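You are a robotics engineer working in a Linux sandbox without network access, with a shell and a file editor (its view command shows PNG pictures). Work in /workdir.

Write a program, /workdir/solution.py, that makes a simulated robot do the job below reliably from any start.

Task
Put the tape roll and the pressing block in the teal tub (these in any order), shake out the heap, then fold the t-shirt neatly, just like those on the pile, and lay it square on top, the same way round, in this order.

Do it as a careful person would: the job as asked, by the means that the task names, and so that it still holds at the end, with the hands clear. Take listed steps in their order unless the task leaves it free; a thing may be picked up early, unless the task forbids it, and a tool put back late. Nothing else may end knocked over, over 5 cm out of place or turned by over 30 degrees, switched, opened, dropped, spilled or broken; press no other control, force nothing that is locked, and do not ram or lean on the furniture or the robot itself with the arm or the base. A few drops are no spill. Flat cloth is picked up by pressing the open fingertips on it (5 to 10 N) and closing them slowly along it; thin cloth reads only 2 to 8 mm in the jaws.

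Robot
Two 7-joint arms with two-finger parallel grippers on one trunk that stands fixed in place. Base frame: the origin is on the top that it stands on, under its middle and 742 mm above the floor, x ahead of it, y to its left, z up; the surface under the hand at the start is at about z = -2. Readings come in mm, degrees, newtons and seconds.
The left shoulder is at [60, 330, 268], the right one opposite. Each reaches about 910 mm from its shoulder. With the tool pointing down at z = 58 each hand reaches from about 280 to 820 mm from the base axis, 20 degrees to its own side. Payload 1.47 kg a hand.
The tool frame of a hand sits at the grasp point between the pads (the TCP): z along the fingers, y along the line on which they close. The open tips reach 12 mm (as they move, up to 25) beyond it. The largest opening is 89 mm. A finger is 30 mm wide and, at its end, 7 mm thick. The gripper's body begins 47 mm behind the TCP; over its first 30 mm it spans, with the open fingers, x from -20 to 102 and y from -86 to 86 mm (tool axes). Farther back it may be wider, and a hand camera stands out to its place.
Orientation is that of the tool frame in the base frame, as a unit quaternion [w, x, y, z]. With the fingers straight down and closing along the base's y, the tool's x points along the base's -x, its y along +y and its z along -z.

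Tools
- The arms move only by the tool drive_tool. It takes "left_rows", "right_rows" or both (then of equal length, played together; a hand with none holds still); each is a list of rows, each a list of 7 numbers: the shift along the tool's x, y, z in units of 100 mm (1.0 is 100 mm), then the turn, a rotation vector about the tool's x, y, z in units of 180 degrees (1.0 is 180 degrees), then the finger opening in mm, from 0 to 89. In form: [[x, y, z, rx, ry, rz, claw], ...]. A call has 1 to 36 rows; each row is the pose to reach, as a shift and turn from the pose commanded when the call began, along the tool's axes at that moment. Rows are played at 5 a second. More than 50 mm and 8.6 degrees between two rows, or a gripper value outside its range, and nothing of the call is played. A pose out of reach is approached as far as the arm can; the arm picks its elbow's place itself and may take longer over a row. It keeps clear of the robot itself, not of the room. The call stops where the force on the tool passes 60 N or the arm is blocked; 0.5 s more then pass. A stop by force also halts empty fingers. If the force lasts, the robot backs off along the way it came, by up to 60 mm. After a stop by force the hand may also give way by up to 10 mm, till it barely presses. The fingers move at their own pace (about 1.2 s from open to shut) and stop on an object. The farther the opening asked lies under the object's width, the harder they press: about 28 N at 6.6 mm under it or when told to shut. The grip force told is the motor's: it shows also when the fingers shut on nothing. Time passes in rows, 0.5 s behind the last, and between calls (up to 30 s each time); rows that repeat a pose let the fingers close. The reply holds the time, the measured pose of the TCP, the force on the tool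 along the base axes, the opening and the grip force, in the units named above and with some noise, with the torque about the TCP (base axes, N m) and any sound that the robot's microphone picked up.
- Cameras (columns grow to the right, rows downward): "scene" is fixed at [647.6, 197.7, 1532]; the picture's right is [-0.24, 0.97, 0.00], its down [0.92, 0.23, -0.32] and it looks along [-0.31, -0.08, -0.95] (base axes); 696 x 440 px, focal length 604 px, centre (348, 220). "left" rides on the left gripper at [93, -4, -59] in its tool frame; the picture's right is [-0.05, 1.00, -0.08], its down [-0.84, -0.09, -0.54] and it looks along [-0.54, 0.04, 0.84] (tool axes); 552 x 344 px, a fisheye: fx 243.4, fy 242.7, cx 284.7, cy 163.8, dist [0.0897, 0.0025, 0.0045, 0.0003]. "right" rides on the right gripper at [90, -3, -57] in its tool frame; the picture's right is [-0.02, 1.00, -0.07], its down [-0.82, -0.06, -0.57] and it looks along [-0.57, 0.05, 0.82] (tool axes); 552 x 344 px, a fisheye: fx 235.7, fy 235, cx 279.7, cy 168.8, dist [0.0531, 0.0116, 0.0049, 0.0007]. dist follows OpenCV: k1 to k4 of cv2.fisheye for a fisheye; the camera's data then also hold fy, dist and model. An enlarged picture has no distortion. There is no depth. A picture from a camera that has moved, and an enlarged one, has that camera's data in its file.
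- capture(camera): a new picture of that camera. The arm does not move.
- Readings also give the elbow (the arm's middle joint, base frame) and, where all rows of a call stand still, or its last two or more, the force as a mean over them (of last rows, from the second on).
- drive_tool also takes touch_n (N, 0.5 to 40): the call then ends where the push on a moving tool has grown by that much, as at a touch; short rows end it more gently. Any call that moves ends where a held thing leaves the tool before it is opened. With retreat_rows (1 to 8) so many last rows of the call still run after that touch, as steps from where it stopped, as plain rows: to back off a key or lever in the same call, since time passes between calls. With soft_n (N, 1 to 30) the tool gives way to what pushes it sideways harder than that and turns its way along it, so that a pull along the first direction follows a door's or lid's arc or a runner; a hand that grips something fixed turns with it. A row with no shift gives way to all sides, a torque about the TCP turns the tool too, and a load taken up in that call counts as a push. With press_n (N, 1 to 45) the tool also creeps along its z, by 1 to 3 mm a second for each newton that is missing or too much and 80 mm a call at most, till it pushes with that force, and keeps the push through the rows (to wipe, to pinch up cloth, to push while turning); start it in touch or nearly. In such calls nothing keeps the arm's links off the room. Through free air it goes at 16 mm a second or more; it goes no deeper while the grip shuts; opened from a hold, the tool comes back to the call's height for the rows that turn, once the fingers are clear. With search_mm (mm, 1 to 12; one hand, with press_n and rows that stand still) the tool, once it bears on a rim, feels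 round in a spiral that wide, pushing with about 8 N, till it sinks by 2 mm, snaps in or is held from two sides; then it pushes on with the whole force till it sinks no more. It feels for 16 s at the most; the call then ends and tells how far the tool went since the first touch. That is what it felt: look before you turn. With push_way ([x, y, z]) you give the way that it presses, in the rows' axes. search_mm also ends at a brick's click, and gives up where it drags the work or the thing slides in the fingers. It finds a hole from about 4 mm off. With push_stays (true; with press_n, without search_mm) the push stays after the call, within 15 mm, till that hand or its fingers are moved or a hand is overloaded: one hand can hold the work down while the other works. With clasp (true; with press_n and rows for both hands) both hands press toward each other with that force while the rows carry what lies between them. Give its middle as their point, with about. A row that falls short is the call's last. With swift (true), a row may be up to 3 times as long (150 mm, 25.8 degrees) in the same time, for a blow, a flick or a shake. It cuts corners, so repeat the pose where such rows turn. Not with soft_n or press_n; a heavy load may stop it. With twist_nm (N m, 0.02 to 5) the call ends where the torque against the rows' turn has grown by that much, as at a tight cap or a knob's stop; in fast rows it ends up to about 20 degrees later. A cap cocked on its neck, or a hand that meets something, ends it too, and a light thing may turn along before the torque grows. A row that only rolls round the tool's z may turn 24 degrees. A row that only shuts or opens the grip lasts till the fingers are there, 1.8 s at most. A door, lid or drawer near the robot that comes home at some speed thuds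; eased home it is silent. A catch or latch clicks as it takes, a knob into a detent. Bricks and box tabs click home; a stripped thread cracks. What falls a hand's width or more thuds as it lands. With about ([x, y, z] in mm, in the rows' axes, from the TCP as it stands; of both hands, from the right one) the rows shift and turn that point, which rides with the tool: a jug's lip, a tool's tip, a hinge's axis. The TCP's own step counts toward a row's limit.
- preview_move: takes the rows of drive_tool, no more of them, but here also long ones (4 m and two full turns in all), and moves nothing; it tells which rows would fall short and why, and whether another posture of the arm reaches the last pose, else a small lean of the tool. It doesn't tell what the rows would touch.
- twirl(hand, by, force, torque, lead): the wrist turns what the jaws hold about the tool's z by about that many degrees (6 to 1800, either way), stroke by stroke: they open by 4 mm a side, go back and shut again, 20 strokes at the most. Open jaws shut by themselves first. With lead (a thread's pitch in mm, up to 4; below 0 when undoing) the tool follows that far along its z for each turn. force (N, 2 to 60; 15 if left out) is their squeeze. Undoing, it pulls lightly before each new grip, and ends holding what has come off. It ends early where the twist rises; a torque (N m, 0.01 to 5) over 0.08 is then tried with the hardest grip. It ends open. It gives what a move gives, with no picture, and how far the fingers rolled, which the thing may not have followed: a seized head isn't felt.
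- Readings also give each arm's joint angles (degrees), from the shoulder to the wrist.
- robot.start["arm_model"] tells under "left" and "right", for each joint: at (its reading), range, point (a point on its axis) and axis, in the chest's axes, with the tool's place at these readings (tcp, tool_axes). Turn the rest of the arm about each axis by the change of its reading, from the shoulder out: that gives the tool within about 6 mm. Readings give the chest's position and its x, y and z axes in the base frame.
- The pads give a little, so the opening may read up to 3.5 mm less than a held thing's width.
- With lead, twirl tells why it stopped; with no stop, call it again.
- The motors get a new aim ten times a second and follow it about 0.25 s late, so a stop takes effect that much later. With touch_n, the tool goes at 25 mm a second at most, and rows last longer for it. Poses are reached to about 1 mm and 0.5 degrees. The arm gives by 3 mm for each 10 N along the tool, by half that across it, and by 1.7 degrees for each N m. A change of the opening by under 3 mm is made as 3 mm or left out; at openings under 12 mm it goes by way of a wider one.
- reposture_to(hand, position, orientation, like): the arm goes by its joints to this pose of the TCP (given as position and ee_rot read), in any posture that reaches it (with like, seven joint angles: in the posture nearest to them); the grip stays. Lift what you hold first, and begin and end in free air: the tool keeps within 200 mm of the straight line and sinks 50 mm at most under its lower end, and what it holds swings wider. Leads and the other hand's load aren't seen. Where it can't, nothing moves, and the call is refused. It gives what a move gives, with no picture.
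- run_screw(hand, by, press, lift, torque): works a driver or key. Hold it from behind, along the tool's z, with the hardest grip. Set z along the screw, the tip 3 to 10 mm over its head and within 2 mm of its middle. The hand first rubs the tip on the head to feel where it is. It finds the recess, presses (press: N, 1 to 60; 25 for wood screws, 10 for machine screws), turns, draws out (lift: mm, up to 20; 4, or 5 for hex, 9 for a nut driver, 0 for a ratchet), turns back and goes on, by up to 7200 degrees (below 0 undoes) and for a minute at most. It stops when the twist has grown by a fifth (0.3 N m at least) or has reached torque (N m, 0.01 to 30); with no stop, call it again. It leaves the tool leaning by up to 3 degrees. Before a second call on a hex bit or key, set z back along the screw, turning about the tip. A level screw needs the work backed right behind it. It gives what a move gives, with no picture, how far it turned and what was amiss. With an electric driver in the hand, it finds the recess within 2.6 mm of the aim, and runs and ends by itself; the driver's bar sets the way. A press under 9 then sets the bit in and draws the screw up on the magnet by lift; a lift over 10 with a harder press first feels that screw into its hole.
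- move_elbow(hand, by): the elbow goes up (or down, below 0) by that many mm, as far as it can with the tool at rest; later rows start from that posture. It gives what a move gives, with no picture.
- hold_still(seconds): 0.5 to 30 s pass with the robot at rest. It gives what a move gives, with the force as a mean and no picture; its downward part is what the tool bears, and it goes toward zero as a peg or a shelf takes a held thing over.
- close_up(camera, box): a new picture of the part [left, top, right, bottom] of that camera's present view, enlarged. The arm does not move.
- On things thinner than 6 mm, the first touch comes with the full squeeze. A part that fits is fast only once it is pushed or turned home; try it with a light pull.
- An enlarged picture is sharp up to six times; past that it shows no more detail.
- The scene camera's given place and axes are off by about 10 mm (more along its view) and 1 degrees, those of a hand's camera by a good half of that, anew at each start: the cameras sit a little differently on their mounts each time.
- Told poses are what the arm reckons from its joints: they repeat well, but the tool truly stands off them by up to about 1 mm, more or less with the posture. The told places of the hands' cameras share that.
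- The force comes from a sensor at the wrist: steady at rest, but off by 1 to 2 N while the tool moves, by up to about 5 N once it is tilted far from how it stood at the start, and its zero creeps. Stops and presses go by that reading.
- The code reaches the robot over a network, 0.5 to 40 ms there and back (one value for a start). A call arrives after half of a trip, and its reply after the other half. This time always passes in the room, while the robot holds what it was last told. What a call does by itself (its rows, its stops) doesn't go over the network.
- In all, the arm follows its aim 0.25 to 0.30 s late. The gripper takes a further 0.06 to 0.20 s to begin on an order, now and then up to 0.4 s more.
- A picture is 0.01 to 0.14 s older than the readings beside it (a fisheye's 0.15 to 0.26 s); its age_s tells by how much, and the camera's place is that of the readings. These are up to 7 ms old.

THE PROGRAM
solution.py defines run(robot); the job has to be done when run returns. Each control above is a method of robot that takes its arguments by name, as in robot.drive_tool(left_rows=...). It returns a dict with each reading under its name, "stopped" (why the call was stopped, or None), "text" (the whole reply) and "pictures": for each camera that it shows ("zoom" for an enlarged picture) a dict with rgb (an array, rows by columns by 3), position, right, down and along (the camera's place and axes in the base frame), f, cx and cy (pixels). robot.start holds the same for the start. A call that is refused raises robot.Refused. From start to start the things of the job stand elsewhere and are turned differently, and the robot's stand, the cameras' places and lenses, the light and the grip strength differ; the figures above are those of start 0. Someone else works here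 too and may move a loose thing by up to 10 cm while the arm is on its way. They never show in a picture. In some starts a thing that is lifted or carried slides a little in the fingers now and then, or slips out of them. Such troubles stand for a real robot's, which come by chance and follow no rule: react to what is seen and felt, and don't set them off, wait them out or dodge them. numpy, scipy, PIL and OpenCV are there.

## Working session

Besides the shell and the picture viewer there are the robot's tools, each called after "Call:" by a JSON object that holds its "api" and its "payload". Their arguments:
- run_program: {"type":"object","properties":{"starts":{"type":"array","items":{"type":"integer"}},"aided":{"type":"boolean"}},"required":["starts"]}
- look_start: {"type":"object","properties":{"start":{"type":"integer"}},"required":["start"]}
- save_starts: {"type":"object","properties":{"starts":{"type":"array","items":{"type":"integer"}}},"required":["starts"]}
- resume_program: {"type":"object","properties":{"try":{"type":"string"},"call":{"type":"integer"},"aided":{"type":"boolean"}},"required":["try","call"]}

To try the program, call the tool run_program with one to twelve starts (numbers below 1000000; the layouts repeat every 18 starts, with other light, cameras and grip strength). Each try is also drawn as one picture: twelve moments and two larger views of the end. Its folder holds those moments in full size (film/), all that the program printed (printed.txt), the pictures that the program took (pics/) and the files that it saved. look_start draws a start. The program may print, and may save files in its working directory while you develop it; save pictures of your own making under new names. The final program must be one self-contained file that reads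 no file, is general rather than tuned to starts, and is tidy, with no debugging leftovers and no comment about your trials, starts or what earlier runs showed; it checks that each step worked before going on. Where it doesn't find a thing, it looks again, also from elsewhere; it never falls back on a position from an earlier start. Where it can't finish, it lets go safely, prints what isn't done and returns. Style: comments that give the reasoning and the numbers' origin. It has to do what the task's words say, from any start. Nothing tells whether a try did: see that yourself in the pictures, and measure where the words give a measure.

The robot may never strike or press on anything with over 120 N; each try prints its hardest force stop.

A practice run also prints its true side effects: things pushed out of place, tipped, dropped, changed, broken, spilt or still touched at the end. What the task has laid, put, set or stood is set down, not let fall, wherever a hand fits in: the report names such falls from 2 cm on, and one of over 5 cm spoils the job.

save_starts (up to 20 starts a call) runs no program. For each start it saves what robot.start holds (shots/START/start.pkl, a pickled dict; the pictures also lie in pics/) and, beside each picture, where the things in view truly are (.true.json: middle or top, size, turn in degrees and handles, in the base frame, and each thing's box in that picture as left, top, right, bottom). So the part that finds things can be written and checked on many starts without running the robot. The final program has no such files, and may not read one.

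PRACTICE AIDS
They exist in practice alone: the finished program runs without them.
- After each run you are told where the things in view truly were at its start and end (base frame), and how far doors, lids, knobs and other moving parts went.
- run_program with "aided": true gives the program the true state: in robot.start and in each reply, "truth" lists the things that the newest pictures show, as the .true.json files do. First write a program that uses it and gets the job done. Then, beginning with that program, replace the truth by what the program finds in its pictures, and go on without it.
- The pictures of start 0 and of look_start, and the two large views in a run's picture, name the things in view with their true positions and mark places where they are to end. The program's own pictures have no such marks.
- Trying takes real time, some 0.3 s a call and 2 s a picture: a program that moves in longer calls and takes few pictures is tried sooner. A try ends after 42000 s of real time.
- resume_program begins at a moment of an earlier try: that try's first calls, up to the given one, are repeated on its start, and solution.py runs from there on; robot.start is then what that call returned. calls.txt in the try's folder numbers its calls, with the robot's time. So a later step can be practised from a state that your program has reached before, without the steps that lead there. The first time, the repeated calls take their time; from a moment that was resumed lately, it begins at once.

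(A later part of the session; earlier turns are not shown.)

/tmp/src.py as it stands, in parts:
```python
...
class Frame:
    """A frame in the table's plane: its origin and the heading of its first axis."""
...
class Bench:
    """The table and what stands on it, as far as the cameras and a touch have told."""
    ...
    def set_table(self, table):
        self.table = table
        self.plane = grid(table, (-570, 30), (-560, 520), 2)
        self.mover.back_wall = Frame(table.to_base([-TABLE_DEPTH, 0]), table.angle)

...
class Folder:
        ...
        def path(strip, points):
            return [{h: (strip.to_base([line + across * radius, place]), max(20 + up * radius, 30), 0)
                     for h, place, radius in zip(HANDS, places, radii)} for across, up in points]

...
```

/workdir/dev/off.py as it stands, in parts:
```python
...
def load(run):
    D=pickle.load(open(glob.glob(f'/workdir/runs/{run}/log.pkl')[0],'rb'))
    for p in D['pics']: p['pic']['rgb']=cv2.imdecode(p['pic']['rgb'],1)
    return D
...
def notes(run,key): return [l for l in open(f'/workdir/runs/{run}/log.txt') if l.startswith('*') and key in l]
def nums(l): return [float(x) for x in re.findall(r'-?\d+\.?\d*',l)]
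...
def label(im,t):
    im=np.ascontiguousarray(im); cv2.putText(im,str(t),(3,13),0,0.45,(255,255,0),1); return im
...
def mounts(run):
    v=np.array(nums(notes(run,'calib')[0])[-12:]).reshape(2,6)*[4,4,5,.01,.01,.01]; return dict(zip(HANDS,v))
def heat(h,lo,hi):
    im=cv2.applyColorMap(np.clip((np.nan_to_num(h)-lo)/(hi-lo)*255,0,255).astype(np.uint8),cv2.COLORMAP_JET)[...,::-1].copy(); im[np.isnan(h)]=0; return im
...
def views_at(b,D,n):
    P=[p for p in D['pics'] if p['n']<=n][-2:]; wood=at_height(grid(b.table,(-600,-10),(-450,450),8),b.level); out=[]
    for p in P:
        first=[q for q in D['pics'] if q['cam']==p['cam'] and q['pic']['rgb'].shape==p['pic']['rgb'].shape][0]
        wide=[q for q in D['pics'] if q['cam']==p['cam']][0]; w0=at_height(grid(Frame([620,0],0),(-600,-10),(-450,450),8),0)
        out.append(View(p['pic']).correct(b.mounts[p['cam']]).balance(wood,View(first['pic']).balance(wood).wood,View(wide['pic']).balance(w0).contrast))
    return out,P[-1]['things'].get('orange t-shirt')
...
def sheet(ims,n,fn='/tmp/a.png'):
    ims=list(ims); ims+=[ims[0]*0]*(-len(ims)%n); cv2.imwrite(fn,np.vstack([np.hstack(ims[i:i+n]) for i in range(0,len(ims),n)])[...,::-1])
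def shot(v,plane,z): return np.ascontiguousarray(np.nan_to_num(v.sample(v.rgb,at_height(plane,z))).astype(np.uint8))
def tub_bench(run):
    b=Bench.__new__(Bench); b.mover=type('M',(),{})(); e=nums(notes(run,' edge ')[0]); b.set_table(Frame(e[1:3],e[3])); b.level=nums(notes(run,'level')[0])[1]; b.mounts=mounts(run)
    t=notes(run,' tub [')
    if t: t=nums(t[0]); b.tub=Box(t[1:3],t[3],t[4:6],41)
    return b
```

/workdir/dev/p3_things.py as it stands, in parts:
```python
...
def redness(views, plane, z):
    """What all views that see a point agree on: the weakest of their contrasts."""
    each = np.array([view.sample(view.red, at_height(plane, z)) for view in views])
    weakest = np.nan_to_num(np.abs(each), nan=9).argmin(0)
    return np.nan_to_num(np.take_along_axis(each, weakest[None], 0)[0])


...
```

Call:
{"api": "run_program", "payload": {"starts": [57,58,60,62,64,66,67,68,69,70,71,74], "aided": true}}

```text
start 57: the program ran to its end; ended at 220 s after 120 calls; force stops 0; side effects: none; picture: runs/019_start57/film.png
truly, at the start (base frame, mm): tape roll middle [518.0, -248.0, 1.0], turned -103.0 degrees; teal tub top [430.0, -391.0, -4.0], turned 94.0 degrees; pressing block middle [512.0, -47.0, 11.0], turned -175.0 degrees; orange t-shirt middle [332.0, -97.0, 26.0], its own corners (two of the hem, then the upper outer ends) [[322.0, -140.0, -7.0], [305.0, -89.0, -7.0], [329.0, 19.0, -7.0], [387.0, -140.0, -7.0]], the middle of its top edge [334.0, -67.0, 48.0], 18% lying open; folded orange t-shirt middle [397.0, 234.0, 30.0]; folded orange t-shirt middle [391.0, 228.0, 10.0]; shirt board middle [392.0, 228.0, -4.0], turned 90.0 degrees; shirt basket middle [216.0, 518.0, 17.0], turned -3.0 degrees; teal tub middle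 [430.0, -391.0, 12.0], turned 94.0 degrees
truly, at the end (base frame, mm): tape roll middle [491.0, -350.0, 20.0], turned 177.0 degrees; teal tub top [430.0, -395.0, -4.0], turned 92.0 degrees; pressing block middle [437.0, -425.0, 18.0], turned -177.0 degrees; orange t-shirt middle [332.0, -97.0, 26.0], its own corners (two of the hem, then the upper outer ends) [[322.0, -140.0, -7.0], [305.0, -89.0, -7.0], [329.0, 19.0, -7.0], [387.0, -140.0, -7.0]], the middle of its top edge [334.0, -67.0, 48.0], 18% lying open; teal tub middle [430.0, -395.0, 12.0], turned 92.0 degrees; folded orange t-shirt middle [397.0, 234.0, 30.0]; folded orange t-shirt middle [391.0, 228.0, 10.0]; shirt board middle [392.0, 228.0, -4.0], turned 90.0 degrees; shirt basket middle [216.0, 518.0, 17.0], turned -3.0 degrees; tea towel middle [171.0, -565.0, 16.0], its own corners [[43.0, -567.0, -4.0], [141.0, -608.0, -4.0], [260.0, -535.0, -3.0], [56.0, -502.0, -4.0]], 28% lying open; towel basket middle [147.0, -586.0, 17.0], turned -3.0 degrees
Trying again at the tub: stopped in row 2 (right hand): the held thing left the tool; the commanded pose is now the measured one
Trying again at the tub: test
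Trying again at the tub: test

start 58: the program ran to its end; ended at 257 s after 138 calls; force stops 0; side effects: none; picture: runs/019_start58/film.png
truly, at the start (base frame, mm): tape roll middle [475.0, -214.0, 6.0], turned -74.0 degrees; teal tub top [393.0, -401.0, 0.0], turned 98.0 degrees; pressing block middle [485.0, -22.0, 14.0], turned 128.0 degrees; orange t-shirt middle [301.0, -42.0, 31.0], its own corners (two of the hem, then the upper outer ends) [[292.0, -85.0, -3.0], [275.0, -34.0, -2.0], [298.0, 74.0, -3.0], [357.0, -84.0, -3.0]], the middle of its top edge [303.0, -12.0, 53.0], 18% lying open; folded orange t-shirt middle [342.0, 267.0, 33.0]; folded orange t-shirt middle [340.0, 259.0, 13.0]; shirt board middle [340.0, 259.0, 0.0], turned 115.0 degrees
truly, at the end (base frame, mm): tape roll middle [392.0, -374.0, 10.0], turned 92.0 degrees; teal tub top [393.0, -403.0, 0.0], turned 98.0 degrees; pressing block middle [403.0, -432.0, 18.0], turned -171.0 degrees; orange t-shirt middle [301.0, -42.0, 31.0], its own corners (two of the hem, then the upper outer ends) [[292.0, -85.0, -3.0], [275.0, -34.0, -2.0], [298.0, 74.0, -3.0], [357.0, -84.0, -3.0]], the middle of its top edge [303.0, -12.0, 53.0], 18% lying open; teal tub middle [393.0, -403.0, 16.0], turned 98.0 degrees; folded orange t-shirt middle [342.0, 267.0, 33.0]; folded orange t-shirt middle [340.0, 259.0, 13.0]; shirt board middle [340.0, 259.0, 0.0], turned 115.0 degrees; tea towel middle [137.0, -512.0, 18.0], its own corners [[11.0, -509.0, 2.0], [135.0, -567.0, 3.0], [239.0, -487.0, 1.0], [68.0, -423.0, 2.0]], 23% lying open; towel basket middle [120.0, -532.0, 25.0], turned -3.0 degrees; shirt basket middle [210.0, 569.0, 25.0], turned -6.0 degrees
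Trying again at the tub: test
Trying again at the tub: test

start 60: the program ran to its end; ended at 420 s after 213 calls; force stops 0; side effects: none; picture: runs/019_start60/film.png
truly, at the start (base frame, mm): tape roll middle [455.0, -245.0, 10.0], turned -120.0 degrees; teal tub top [411.0, -389.0, 4.0], turned 86.0 degrees; pressing block middle [502.0, -133.0, 19.0], turned 0.0 degrees; orange t-shirt middle [389.0, -25.0, 27.0], its own corners (two of the hem, then the upper outer ends) [[481.0, -15.0, 9.0], [398.0, -18.0, 1.0], [291.0, 27.0, 1.0], [467.0, -46.0, 1.0]], the middle of its top edge [311.0, -44.0, 4.0], 22% lying open; folded orange t-shirt middle [454.0, 275.0, 37.0]; folded orange t-shirt middle [450.0, 267.0, 17.0]; teal tub middle [411.0, -389.0, 20.0], turned 86.0 degrees; shirt board middle [450.0, 268.0, 4.0], turned 103.0 degrees
truly, at the end (base frame, mm): tape roll middle [455.0, -245.0, 10.0], turned -120.0 degrees; teal tub top [411.0, -389.0, 4.0], turned 86.0 degrees; pressing block middle [436.0, -320.0, 59.0], turned -4.0 degrees; orange t-shirt middle [389.0, -25.0, 27.0], its own corners (two of the hem, then the upper outer ends) [[481.0, -15.0, 9.0], [398.0, -18.0, 1.0], [291.0, 27.0, 1.0], [467.0, -46.0, 1.0]], the middle of its top edge [311.0, -44.0, 4.0], 22% lying open; teal tub middle [411.0, -389.0, 20.0], turned 86.0 degrees; folded orange t-shirt middle [454.0, 275.0, 37.0]; folded orange t-shirt middle [450.0, 267.0, 17.0]; shirt board middle [450.0, 268.0, 4.0], turned 103.0 degrees; tea towel middle [156.0, -538.0, 22.0], its own corners [[32.0, -524.0, 5.0], [144.0, -606.0, 5.0], [253.0, -524.0, 5.0], [72.0, -466.0, 5.0]], 24% lying open; shirt basket middle [219.0, 560.0, 29.0], turned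 -1.0 degrees; towel basket middle [138.0, -561.0, 29.0], turned -4.0 degrees
Trying again at the tub: test
Trying again at the tub: the thing is no longer where it was
Trying again at the tub: the thing is no longer where it was
Trying again at the tub: the thing is no longer where it was
Trying again at the tub: the block is not to be seen
Trying again at the tub: the block is not to be seen
Trying again at the tub: the thing is no longer where it was
Trying again at the tub: the thing is no longer where it was
Trying again at the tub: the block is not to be seen
Trying again at the tub: the block is not to be seen
Trying again at the tub: the thing is no longer where it was
Trying again at the tub: the thing is no longer where it was
 not both in the tub")
<run_path>.Trouble: the tape and the block are not both in the tub

start 62: the program ran to its end; ended at 451 s after 240 calls; force stops 0; side effects: tape roll was let fall 4 cm into its place; pressing block was let fall 4 cm into its place; picture: runs/019_start62/film.png
truly, at the start (base frame, mm): tape roll middle [564.0, -183.0, 10.0], turned -78.0 degrees; teal tub top [494.0, -338.0, 4.0], turned 106.0 degrees; pressing block middle [534.0, -84.0, 19.0], turned -113.0 degrees; orange t-shirt middle [351.0, -20.0, 31.0], its own corners (two of the hem, then the upper outer ends) [[419.0, -11.0, 1.0], [354.0, -28.0, 1.0], [264.0, 25.0, 1.0], [405.0, -99.0, 1.0]], the middle of its top edge [251.0, -21.0, 5.0], 20% lying open; folded orange t-shirt middle [400.0, 282.0, 37.0]; folded orange t-shirt middle [397.0, 274.0, 18.0]; shirt board middle [397.0, 275.0, 4.0], turned 111.0 degrees
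truly, at the end (base frame, mm): tape roll middle [533.0, -207.0, 10.0], turned -31.0 degrees; teal tub top [494.0, -338.0, 4.0], turned 106.0 degrees; pressing block middle [519.0, -319.0, 27.0], turned -166.0 degrees; orange t-shirt middle [351.0, -20.0, 31.0], its own corners (two of the hem, then the upper outer ends) [[419.0, -11.0, 1.0], [354.0, -28.0, 1.0], [264.0, 25.0, 1.0], [405.0, -99.0, 1.0]], the middle of its top edge [251.0, -21.0, 5.0], 20% lying open; teal tub middle [494.0, -338.0, 21.0], turned 106.0 degrees; folded orange t-shirt middle [400.0, 282.0, 37.0]; folded orange t-shirt middle [397.0, 274.0, 18.0]; shirt board middle [397.0, 275.0, 4.0], turned 111.0 degrees; tea towel middle [238.0, -519.0, 21.0], its own corners [[116.0, -528.0, 5.0], [231.0, -576.0, 5.0], [344.0, -489.0, 5.0], [208.0, -438.0, 5.0]], 24% lying open
Trying again at the tub: test
Trying again at the tub: the grasp missed
Trying again at the tub: test
Trying again at the tub: the thing is no longer where it was
Trying again at the tub: the thing is no longer where it was
Trying again at the tub: the thing is no longer where it was
Trying again at the tub: the thing is no longer where it was
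Trying again at the tub: the thing is no longer where it was
Trying again at the tub: the thing is no longer where it was
Trying again at the tub: the thing is no longer where it was
Trying again at the tub: the thing is no longer where it was
Trying again at the tub: the thing is no longer where it was
 not both in the tub")
<run_path>.Trouble: the tape and the block are not both in the tub

start 64: the program ran to its end; ended at 171 s after 97 calls; force stops 0; side effects: pressing block was let fall 4 cm into its place; picture: runs/019_start64/film.png
truly, at the start (base frame, mm): tape roll middle [383.0, -216.0, 5.0], turned -123.0 degrees; teal tub top [328.0, -351.0, -2.0], turned 90.0 degrees; pressing block middle [390.0, -104.0, 12.0], turned 174.0 degrees; orange t-shirt middle [221.0, -76.0, 26.0], its own corners (two of the hem, then the upper outer ends) [[300.0, -79.0, -4.0], [227.0, -81.0, -4.0], [182.0, 27.0, -4.0], [268.0, -158.0, -4.0]], the middle of its top edge [140.0, -45.0, 0.0], 20% lying open; folded orange t-shirt middle [307.0, 203.0, 32.0]; folded orange t-shirt middle [299.0, 199.0, 12.0]; shirt board middle [300.0, 199.0, -2.0], turned 73.0 degrees
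truly, at the end (base frame, mm): tape roll middle [330.0, -319.0, 8.0], turned 79.0 degrees; teal tub top [328.0, -351.0, -2.0], turned 90.0 degrees; pressing block middle [329.0, -370.0, 16.0], turned -178.0 degrees; orange t-shirt middle [221.0, -76.0, 26.0], its own corners (two of the hem, then the upper outer ends) [[300.0, -79.0, -4.0], [227.0, -81.0, -4.0], [182.0, 27.0, -4.0], [268.0, -158.0, -4.0]], the middle of its top edge [140.0, -45.0, 0.0], 20% lying open; teal tub middle [328.0, -351.0, 14.0], turned 90.0 degrees; folded orange t-shirt middle [307.0, 203.0, 32.0]; folded orange t-shirt middle [299.0, 199.0, 12.0]; shirt board middle [300.0, 199.0, -2.0], turned 73.0 degrees; tea towel middle [36.0, -534.0, 19.0], its own corners [[-88.0, -532.0, 0.0], [10.0, -598.0, 0.0], [158.0, -530.0, 0.0], [-75.0, -450.0, 0.0]], 24% lying open; shirt basket middle [76.0, 552.0, 22.0], turned -4.0 degrees; towel basket middle [18.0, -560.0, 22.0], turned -6.0 degrees
Trying again at the tub: test
Trying again at the tub: test

start 66: the program ran to its end; ended at 263 s after 138 calls; force stops 0; side effects: none; picture: runs/019_start66/film.png
truly, at the start (base frame, mm): tape roll middle [551.0, -131.0, 7.0], turned -83.0 degrees; teal tub top [436.0, -331.0, 1.0], turned 99.0 degrees; pressing block middle [495.0, 33.0, 15.0], turned -58.0 degrees; orange t-shirt middle [333.0, -33.0, 30.0], its own corners (two of the hem, then the upper outer ends) [[313.0, 25.0, -2.0], [338.0, -15.0, -2.0], [336.0, -130.0, -2.0], [264.0, 34.0, -2.0]], the middle of its top edge [335.0, -82.0, 26.0], 18% lying open; folded orange t-shirt middle [345.0, 318.0, 34.0]; folded orange t-shirt middle [342.0, 310.0, 14.0]; shirt board middle [342.0, 311.0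, 1.0], turned 114.0 degrees; shirt basket middle [126.0, 581.0, 26.0], turned 4.0 degrees
truly, at the end (base frame, mm): tape roll middle [435.0, -305.0, 11.0], turned -85.0 degrees; teal tub top [436.0, -332.0, 1.0], turned 99.0 degrees; pressing block middle [444.0, -357.0, 18.0], turned 8.0 degrees; orange t-shirt middle [333.0, -33.0, 30.0], its own corners (two of the hem, then the upper outer ends) [[313.0, 25.0, -2.0], [338.0, -15.0, -2.0], [336.0, -130.0, -2.0], [264.0, 34.0, -2.0]], the middle of its top edge [335.0, -82.0, 26.0], 18% lying open; teal tub middle [436.0, -332.0, 16.0], turned 99.0 degrees; folded orange t-shirt middle [345.0, 318.0, 34.0]; folded orange t-shirt middle [342.0, 310.0, 14.0]; shirt board middle [342.0, 311.0, 1.0], turned 114.0 degrees; tea towel middle [213.0, -518.0, 19.0], its own corners [[85.0, -527.0, 3.0], [200.0, -584.0, 2.0], [322.0, -470.0, 2.0], [137.0, -493.0, 2.0]], 20% lying open; towel basket middle [204.0, -539.0, 26.0], turned 3.0 degrees
Trying again at the tub: test
Trying again at the tub: test

start 67: the program ran to its end; ended at 172 s after 98 calls; force stops 0; side effects: tape roll was let fall 4 cm into its place; picture: runs/019_start67/film.png
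truly, at the start (base frame, mm): tape roll middle [529.0, -162.0, 7.0], turned -61.0 degrees; teal tub top [477.0, -357.0, 2.0], turned 95.0 degrees; pressing block middle [517.0, -60.0, 14.0], turned 66.0 degrees; orange t-shirt middle [345.0, -19.0, 27.0], its own corners (two of the hem, then the upper outer ends) [[339.0, -63.0, -1.0], [311.0, -16.0, -1.0], [329.0, 98.0, -1.0], [417.0, -95.0, -1.0]], the middle of its top edge [350.0, 25.0, 31.0], 21% lying open; folded orange t-shirt middle [371.0, 348.0, 35.0]; folded orange t-shirt middle [367.0, 341.0, 15.0]; shirt board middle [367.0, 341.0, 1.0], turned 105.0 degrees
truly, at the end (base frame, mm): tape roll middle [489.0, -336.0, 11.0], turned 61.0 degrees; teal tub top [477.0, -361.0, 2.0], turned 95.0 degrees; pressing block middle [479.0, -395.0, 19.0], turned 2.0 degrees; orange t-shirt middle [345.0, -19.0, 27.0], its own corners (two of the hem, then the upper outer ends) [[339.0, -63.0, -1.0], [311.0, -16.0, -1.0], [329.0, 98.0, -1.0], [417.0, -95.0, -1.0]], the middle of its top edge [350.0, 25.0, 31.0], 21% lying open; teal tub middle [477.0, -361.0, 19.0], turned 95.0 degrees; folded orange t-shirt middle [371.0, 348.0, 35.0]; folded orange t-shirt middle [367.0, 341.0, 15.0]; shirt board middle [367.0, 341.0, 1.0], turned 105.0 degrees; tea towel middle [241.0, -508.0, 17.0], its own corners [[120.0, -526.0, 3.0], [232.0, -569.0, 2.0], [333.0, -461.0, 3.0], [151.0, -434.0, 24.0]], 25% lying open; towel basket middle [229.0, -531.0, 26.0], turned 6.0 degrees
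Trying again at the tub: test
Trying again at the tub: test

start 68: the program ran to its end; ended at 172 s after 98 calls; force stops 0; side effects: none; picture: runs/019_start68/film.png
truly, at the start (base frame, mm): tape roll middle [422.0, -203.0, 5.0], turned -93.0 degrees; teal tub top [343.0, -346.0, 0.0], turned 91.0 degrees; pressing block middle [417.0, -55.0, 13.0], turned -103.0 degrees; orange t-shirt middle [251.0, -26.0, 26.0], its own corners (two of the hem, then the upper outer ends) [[175.0, -54.0, -3.0], [257.0, -62.0, -3.0], [223.0, -103.0, 49.0], [188.0, 38.0, -3.0]], the middle of its top edge [355.0, -58.0, -1.0], 20% lying open; folded orange t-shirt middle [312.0, 277.0, 34.0]; folded orange t-shirt middle [309.0, 269.0, 14.0]; shirt board middle [309.0, 270.0, 0.0], turned 105.0 degrees
truly, at the end (base frame, mm): tape roll middle [363.0, -329.0, 9.0], turned 134.0 degrees; teal tub top [343.0, -349.0, 0.0], turned 91.0 degrees; pressing block middle [343.0, -387.0, 17.0], turned 175.0 degrees; orange t-shirt middle [251.0, -26.0, 26.0], its own corners (two of the hem, then the upper outer ends) [[175.0, -54.0, -3.0], [257.0, -62.0, -3.0], [223.0, -103.0, 49.0], [188.0, 38.0, -3.0]], the middle of its top edge [355.0, -58.0, -1.0], 20% lying open; teal tub middle [343.0, -349.0, 16.0], turned 91.0 degrees; folded orange t-shirt middle [312.0, 277.0, 34.0]; folded orange t-shirt middle [309.0, 269.0, 14.0]; shirt board middle [309.0, 270.0, 0.0], turned 105.0 degrees; tea towel middle [72.0, -530.0, 16.0], its own corners [[-49.0, -520.0, 0.0], [65.0, -589.0, 0.0], [189.0, -498.0, 0.0], [-51.0, -466.0, 0.0]], 27% lying open; towel basket middle [55.0, -552.0, 22.0], turned -3.0 degrees; shirt basket middle [88.0, 572.0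, 22.0], turned -4.0 degrees
Trying again at the tub: test
Trying again at the tub: test

start 69: the program ran to its end; ended at 30 s after 21 calls; force stops 1, the hardest at 60 N; side effects: none; picture: runs/019_start69/film.png
truly, at the start (base frame, mm): tape roll middle [504.0, -139.0, 3.0], turned -50.0 degrees; teal tub top [502.0, -270.0, -3.0], turned 101.0 degrees; pressing block middle [483.0, 65.0, 12.0], turned 32.0 degrees; orange t-shirt middle [311.0, 4.0, 25.0], its own corners (two of the hem, then the upper outer ends) [[389.0, 18.0, -6.0], [318.0, 1.0, -6.0], [250.0, 96.0, -6.0], [374.0, -66.0, -6.0]], the middle of its top edge [225.0, 16.0, -2.0], 20% lying open; folded orange t-shirt middle [296.0, 371.0, 30.0]; folded orange t-shirt middle [292.0, 364.0, 10.0]; shirt board middle [292.0, 364.0, -3.0], turned 104.0 degrees; teal tub middle [502.0, -270.0, 13.0], turned 101.0 degrees; shirt basket middle [88.0, 592.0, 20.0], turned 7.0 degrees
truly, at the end (base frame, mm): tape roll middle [504.0, -139.0, 3.0], turned -50.0 degrees; teal tub top [502.0, -270.0, -3.0], turned 101.0 degrees; pressing block middle [483.0, 65.0, 12.0], turned 32.0 degrees; orange t-shirt middle [311.0, 4.0, 25.0], its own corners (two of the hem, then the upper outer ends) [[389.0, 18.0, -6.0], [318.0, 1.0, -6.0], [250.0, 96.0, -6.0], [374.0, -66.0, -6.0]], the middle of its top edge [225.0, 16.0, -2.0], 20% lying open; teal tub middle [502.0, -270.0, 13.0], turned 101.0 degrees; folded orange t-shirt middle [296.0, 371.0, 30.0]; folded orange t-shirt middle [292.0, 364.0, 10.0]; shirt board middle [292.0, 364.0, -3.0], turned 104.0 degrees; tea towel middle [229.0, -485.0, 16.0], its own corners [[117.0, -496.0, -2.0], [225.0, -557.0,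 -2.0], [349.0, -458.0, -2.0], [97.0, -428.0, 40.0]], 28% lying open; towel basket middle [219.0, -513.0, 20.0], turned 7.0 degrees
t 60 N (the readings are from after the stop); the commanded pose is now the measured one

start 70: the program ran to its end; ended at 216 s after 121 calls; force stops 0; side effects: none; picture: runs/019_start70/film.png
truly, at the start (base frame, mm): tape roll middle [452.0, -203.0, 5.0], turned -44.0 degrees; teal tub top [430.0, -329.0, -1.0], turned 77.0 degrees; pressing block middle [434.0, -58.0, 12.0], turned 36.0 degrees; orange t-shirt middle [272.0, -13.0, 30.0], its own corners (two of the hem, then the upper outer ends) [[267.0, -56.0, -3.0], [244.0, -8.0, -3.0], [255.0, 102.0, -4.0], [331.0, -49.0, -4.0]], the middle of its top edge [270.0, 17.0, 51.0], 19% lying open; folded orange t-shirt middle [274.0, 332.0, 33.0]; folded orange t-shirt middle [269.0, 326.0, 13.0]; shirt board middle [269.0, 326.0, -1.0], turned 91.0 degrees; teal tub middle [430.0, -329.0, 17.0], turned 77.0 degrees
truly, at the end (base frame, mm): tape roll middle [434.0, -312.0, 9.0], turned 21.0 degrees; teal tub top [429.0, -334.0, -1.0], turned 77.0 degrees; pressing block middle [428.0, -366.0, 20.0], turned -13.0 degrees; orange t-shirt middle [272.0, -13.0, 30.0], its own corners (two of the hem, then the upper outer ends) [[267.0, -56.0, -3.0], [244.0, -8.0, -3.0], [255.0, 102.0, -4.0], [331.0, -49.0, -4.0]], the middle of its top edge [270.0, 17.0, 51.0], 19% lying open; teal tub middle [429.0, -334.0, 17.0], turned 77.0 degrees; folded orange t-shirt middle [274.0, 332.0, 33.0]; folded orange t-shirt middle [269.0, 326.0, 13.0]; shirt board middle [269.0, 326.0, -1.0], turned 91.0 degrees; tea towel middle [160.0, -496.0, 16.0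], its own corners [[39.0, -498.0, 0.0], [158.0, -553.0, 0.0], [265.0, -472.0, 0.0], [37.0, -422.0, 21.0]], 26% lying open; towel basket middle [145.0, -520.0, 23.0], turned 3.0 degrees
Trying again at the tub: test
Trying again at the tub: test

start 71: the program ran to its end; ended at 169 s after 98 calls; force stops 0; side effects: tape roll was let fall 4 cm into its place; picture: runs/019_start71/film.png
truly, at the start (base frame, mm): tape roll middle [511.0, -260.0, 5.0], turned -114.0 degrees; teal tub top [458.0, -410.0, -2.0], turned 85.0 degrees; pressing block middle [504.0, -67.0, 13.0], turned 41.0 degrees; orange t-shirt middle [348.0, -100.0, 22.0], its own corners (two of the hem, then the upper outer ends) [[262.0, -56.0, -4.0], [353.0, -73.0, -5.0], [373.0, -111.0, -5.0], [333.0, -19.0, -5.0]], the middle of its top edge [421.0, -38.0, 1.0], 21% lying open; folded orange t-shirt middle [420.0, 292.0, 32.0]; folded orange t-shirt middle [414.0, 286.0, 12.0]; shirt board middle [415.0, 286.0, -2.0], turned 90.0 degrees
truly, at the end (base frame, mm): tape roll middle [479.0, -397.0, 9.0], turned 117.0 degrees; teal tub top [457.0, -414.0, -2.0], turned 85.0 degrees; pressing block middle [460.0, -454.0, 17.0], turned -9.0 degrees; orange t-shirt middle [348.0, -100.0, 22.0], its own corners (two of the hem, then the upper outer ends) [[262.0, -56.0, -4.0], [353.0, -73.0, -5.0], [373.0, -111.0, -5.0], [333.0, -19.0, -5.0]], the middle of its top edge [421.0, -38.0, 1.0], 21% lying open; teal tub middle [457.0, -414.0, 14.0], turned 85.0 degrees; folded orange t-shirt middle [420.0, 292.0, 32.0]; folded orange t-shirt middle [414.0, 286.0, 12.0]; shirt board middle [415.0, 286.0, -2.0], turned 90.0 degrees; tea towel middle [190.0, -551.0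, 18.0], its own corners [[60.0, -564.0, -1.0], [195.0, -607.0, -1.0], [283.0, -520.0, -1.0], [74.0, -495.0, 1.0]], 29% lying open; towel basket middle [173.0, -578.0, 20.0], turned 0.0 degrees; shirt basket middle [176.0, 546.0, 20.0], turned 0.0 degrees
Trying again at the tub: test
Trying again at the tub: test

start 74: the program ran to its end; ended at 296 s after 151 calls; force stops 0; side effects: tape roll was let fall 2 cm into its place; picture: runs/019_start74/film.png
truly, at the start (base frame, mm): tape roll middle [380.0, -198.0, 6.0], turned -97.0 degrees; teal tub top [392.0, -315.0, 0.0], turned 90.0 degrees; pressing block middle [413.0, 49.0, 14.0], turned 56.0 degrees; orange t-shirt middle [220.0, -13.0, 25.0], its own corners (two of the hem, then the upper outer ends) [[254.0, -2.0, -3.0], [238.0, 9.0, -3.0], [157.0, -71.0, -4.0], [291.0, -8.0, -4.0]], the middle of its top edge [204.0, -79.0, 0.0], 21% lying open; folded orange t-shirt middle [314.0, 351.0, 33.0]; folded orange t-shirt middle [310.0, 344.0, 13.0]; shirt board middle [310.0, 344.0, -1.0], turned 97.0 degrees
truly, at the end (base frame, mm): tape roll middle [378.0, -322.0, 27.0], turned -12.0 degrees; teal tub top [393.0, -326.0, 0.0], turned 90.0 degrees; pressing block middle [393.0, -362.0, 18.0], turned 1.0 degrees; orange t-shirt middle [220.0, -13.0, 24.0], its own corners (two of the hem, then the upper outer ends) [[254.0, -2.0, -3.0], [238.0, 8.0, -3.0], [157.0, -71.0, -4.0], [291.0, -8.0, -4.0]], the middle of its top edge [205.0, -85.0, 0.0], 22% lying open; teal tub middle [393.0, -326.0, 16.0], turned 90.0 degrees; folded orange t-shirt middle [314.0, 351.0, 33.0]; folded orange t-shirt middle [310.0, 344.0, 13.0]; shirt board middle [310.0, 344.0, -1.0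], turned 97.0 degrees; tea towel middle [122.0, -515.0, 19.0], its own corners [[-3.0, -533.0, 1.0], [127.0, -568.0, 0.0], [216.0, -481.0, 2.0], [36.0, -442.0, 2.0]], 27% lying open; towel basket middle [108.0, -541.0, 23.0], turned 3.0 degrees; shirt basket middle [61.0, 582.0, 23.0], turned 2.0 degrees
Trying again at the tub: test
Trying again at the tub: stopped in row 2 (right hand): the held thing left the tool; the commanded pose is now the measured one
Trying again at the tub: test
```

```bash
cd /workdir/runs; sed 's/ T .*//' 019_start69/log.txt | tail -n +7 | head -8 | cut -c1-230; tail -12 019_start69/log.txt | grep -E ', in ' | sed 's/.*, in //' | tr '\n' ' '; for s in 62 60; do echo; echo "== $s $(grep '^\*' 019_start$s/log.txt | grep -vE 'calib|edge|level|CRASH| tub \[|score 0.4$|score 0.0$|down|rest' | sed -E 's/^\* //; s/, /,/g; s/\.0//g; s/ score//' | head -34 | tr '\n' ';' | cut -c1-900)"; done; cat /tmp/pert.txt; cd ../dev; cat > /tmp/q.py <<'E'
import sys; sys.path.insert(0,'/workdir/dev')
from off import *
ims=[]
run='019_start69'; D=load(run); b=Bench.__new__(Bench); b.mover=type('M',(),{})(); e=nums(notes(run,' edge ')[0]); b.set_table(Frame(e[1:3],e[3])); b.level=0; b.mounts=mounts(run)
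V,_=views_at(b,D,D['pics'][1]['n']); P=b.plane[::-1,::-1][:230,30:-30]; ims+=[label(shot(V[1],P,15),69),heat(redness(V,P,15),-0.3,1)]
print(D['calls'][-1][3]['text'][-420:])
for s in (62,60):
    run=f'019_start{s}'; D=load(run); b=tub_bench(run); p=[p for p in D['pics'] if 'find_again' in p['where']][-1]; V,_=views_at(b,D,p['n'])
    ims+=[label(cv2.resize(V[1].rgb[:265],(480,230)),s),cv2.resize(heat(V[1].red[:265],-0.3,1),(480,230))]
sheet(ims,2)
E
python3 /tmp/q.py
```

```text
  #13 18.6|20 drive<travel l[460,170,300]F0,0,0 w88.7 r[460,-170,300]F0,0,0 w88.7  
  #16 21.9|25 drive<travel l[430,200,300]F0,0,0 w88.7 r[430,-200,300]F0,0,0 w88.7  
* #18 calib 1045 628 0.9 [-1.0, -1.1, -3.7, -0.2, -0.2, -0.6, 0.2, 2.7, -0.3, 0.2, 1.0, 0.8]
* #18 edge [586.8, 0.0] 6.5 3.5
  #19 26.0|32 drive<travel l[416,340,254]F0,0,0 w88.7 r[284,-198,163]F0,0,0 w0.0  
  #20 27.3|33 drive<feel_table l[416,340,254]F0,0,0 w88.7 r[280,-200,49]F0,0,0 w0.0  
  #21 30.3|37 drive<feel_table l[416,340,254]F0,0,0 w88.7 r[281,-200,17]F0,0,0 w1.1 stopped in row 13 (right hand): the force on the tool passed its limit at 60 N (the readings are from after th ['stops so far: 1, the hardest at 6
* #21 CRASH Traceback (most recent call last):
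feel_table go drive 
== 62 #32 block 0.7;#37 block 0.8;#37 block [532.5,-86.3] 67.8 [123.8,46.8];#46 DROPPED -27 [31.2,10.8] [4,51] 90;#50 block 1;#50 block in [28.8,13.3] -1.2 -8.4;#56 tape 0.9;#61 tape 0.5;#61 tape [563.6,-185.9];#71 block 1;#71 block in [29,13.4] -1.4 -8.3;#77 tape 0.8;#82 tape 0.6;#82 tape [571.4,-121.7];#86 lane [-5.8,-70.9];#91 DROPPED 16 [75.7,113.6] [0,21] 0;#98 block 1;#98 block in [28.8,13.6] -1.4 -8.8;#104 tape 0.8;#109 tape 0.5;#114 block 1;#114 block in [28.9,13.4] -1.4 -8.2;#120 tape 0.7;#125 tape 0.5;#130 block 1;#130 block in [29,13.5] -1.3 -8.1;#136 tape 0.6;#141 tape 0.5;#146 block 1;#146 block in [28.9,13.3] -1.4 -8.5;#152 tape 0.5;#157 tape 0.5;#162 block 1;#162 block in [28.9,13.4] -1.4 -8.3;

== 60 #32 block 0.9;#37 block 0.6;#37 block [500.4,-132.1] -0.6 [126.3,48.7];#46 DROPPED -3 [19.2,70.7] [40,78] 0;#56 block 0.6;#82 block 0.5;#138 block 0.5;#148 block 0.5;#208 block 0.5;#213 END [19.4,71.5] [40,78] 0;#213 END [32.6,147.8] [0,20] 0;
## -10,0,0
5  over NOWAY take_hem pinch approach;
11  over NOWAY take_hem pinch approach;
16  over NOWAY arms [[194, 97,112, 74],[ 142,-128, 112,-116]] ta;
## -10,12,-4
0  over NOWAY take_hem pinch approach; sides NOWAY post [[ 88,-106, 51, 164],[ 356,-228, 84,-196]] ;
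2  over NOWAY arms [[171,105, 87, 78],[ 134,-130, 87,-112]] tak;
5  over NOWAY take_hem pinch approach; sides NOWAY post [[ 85,-101, 48, 160],[ 349,-213, 80,-200]] ;
11  sides NOWAY post [[ 85,-101, 48, 160],[ 344,-215, 87,-210]] ;
## -10,-12,4
10  sides NOWAY fold_side pinch approach;
1.3, 15.3, 19.1, 110.0]
right_elbow: [47.9, -308.1, 565.1]
right joints allow a turn about the tool's z of: [70.0, -340.0]
chest position: [0.0, -0.1, 268.0]
chest axes: [[1.0, 0.0, 0.0], [0.0, 1.0, 0.0], [0.0, 0.0, 1.0]]
stops so far: 1, the hardest at 60 N
stopped in row 13 (right hand): the force on the tool passed its limit at 60 N (the readings are from after the stop); the commanded pose is now the measured one
```

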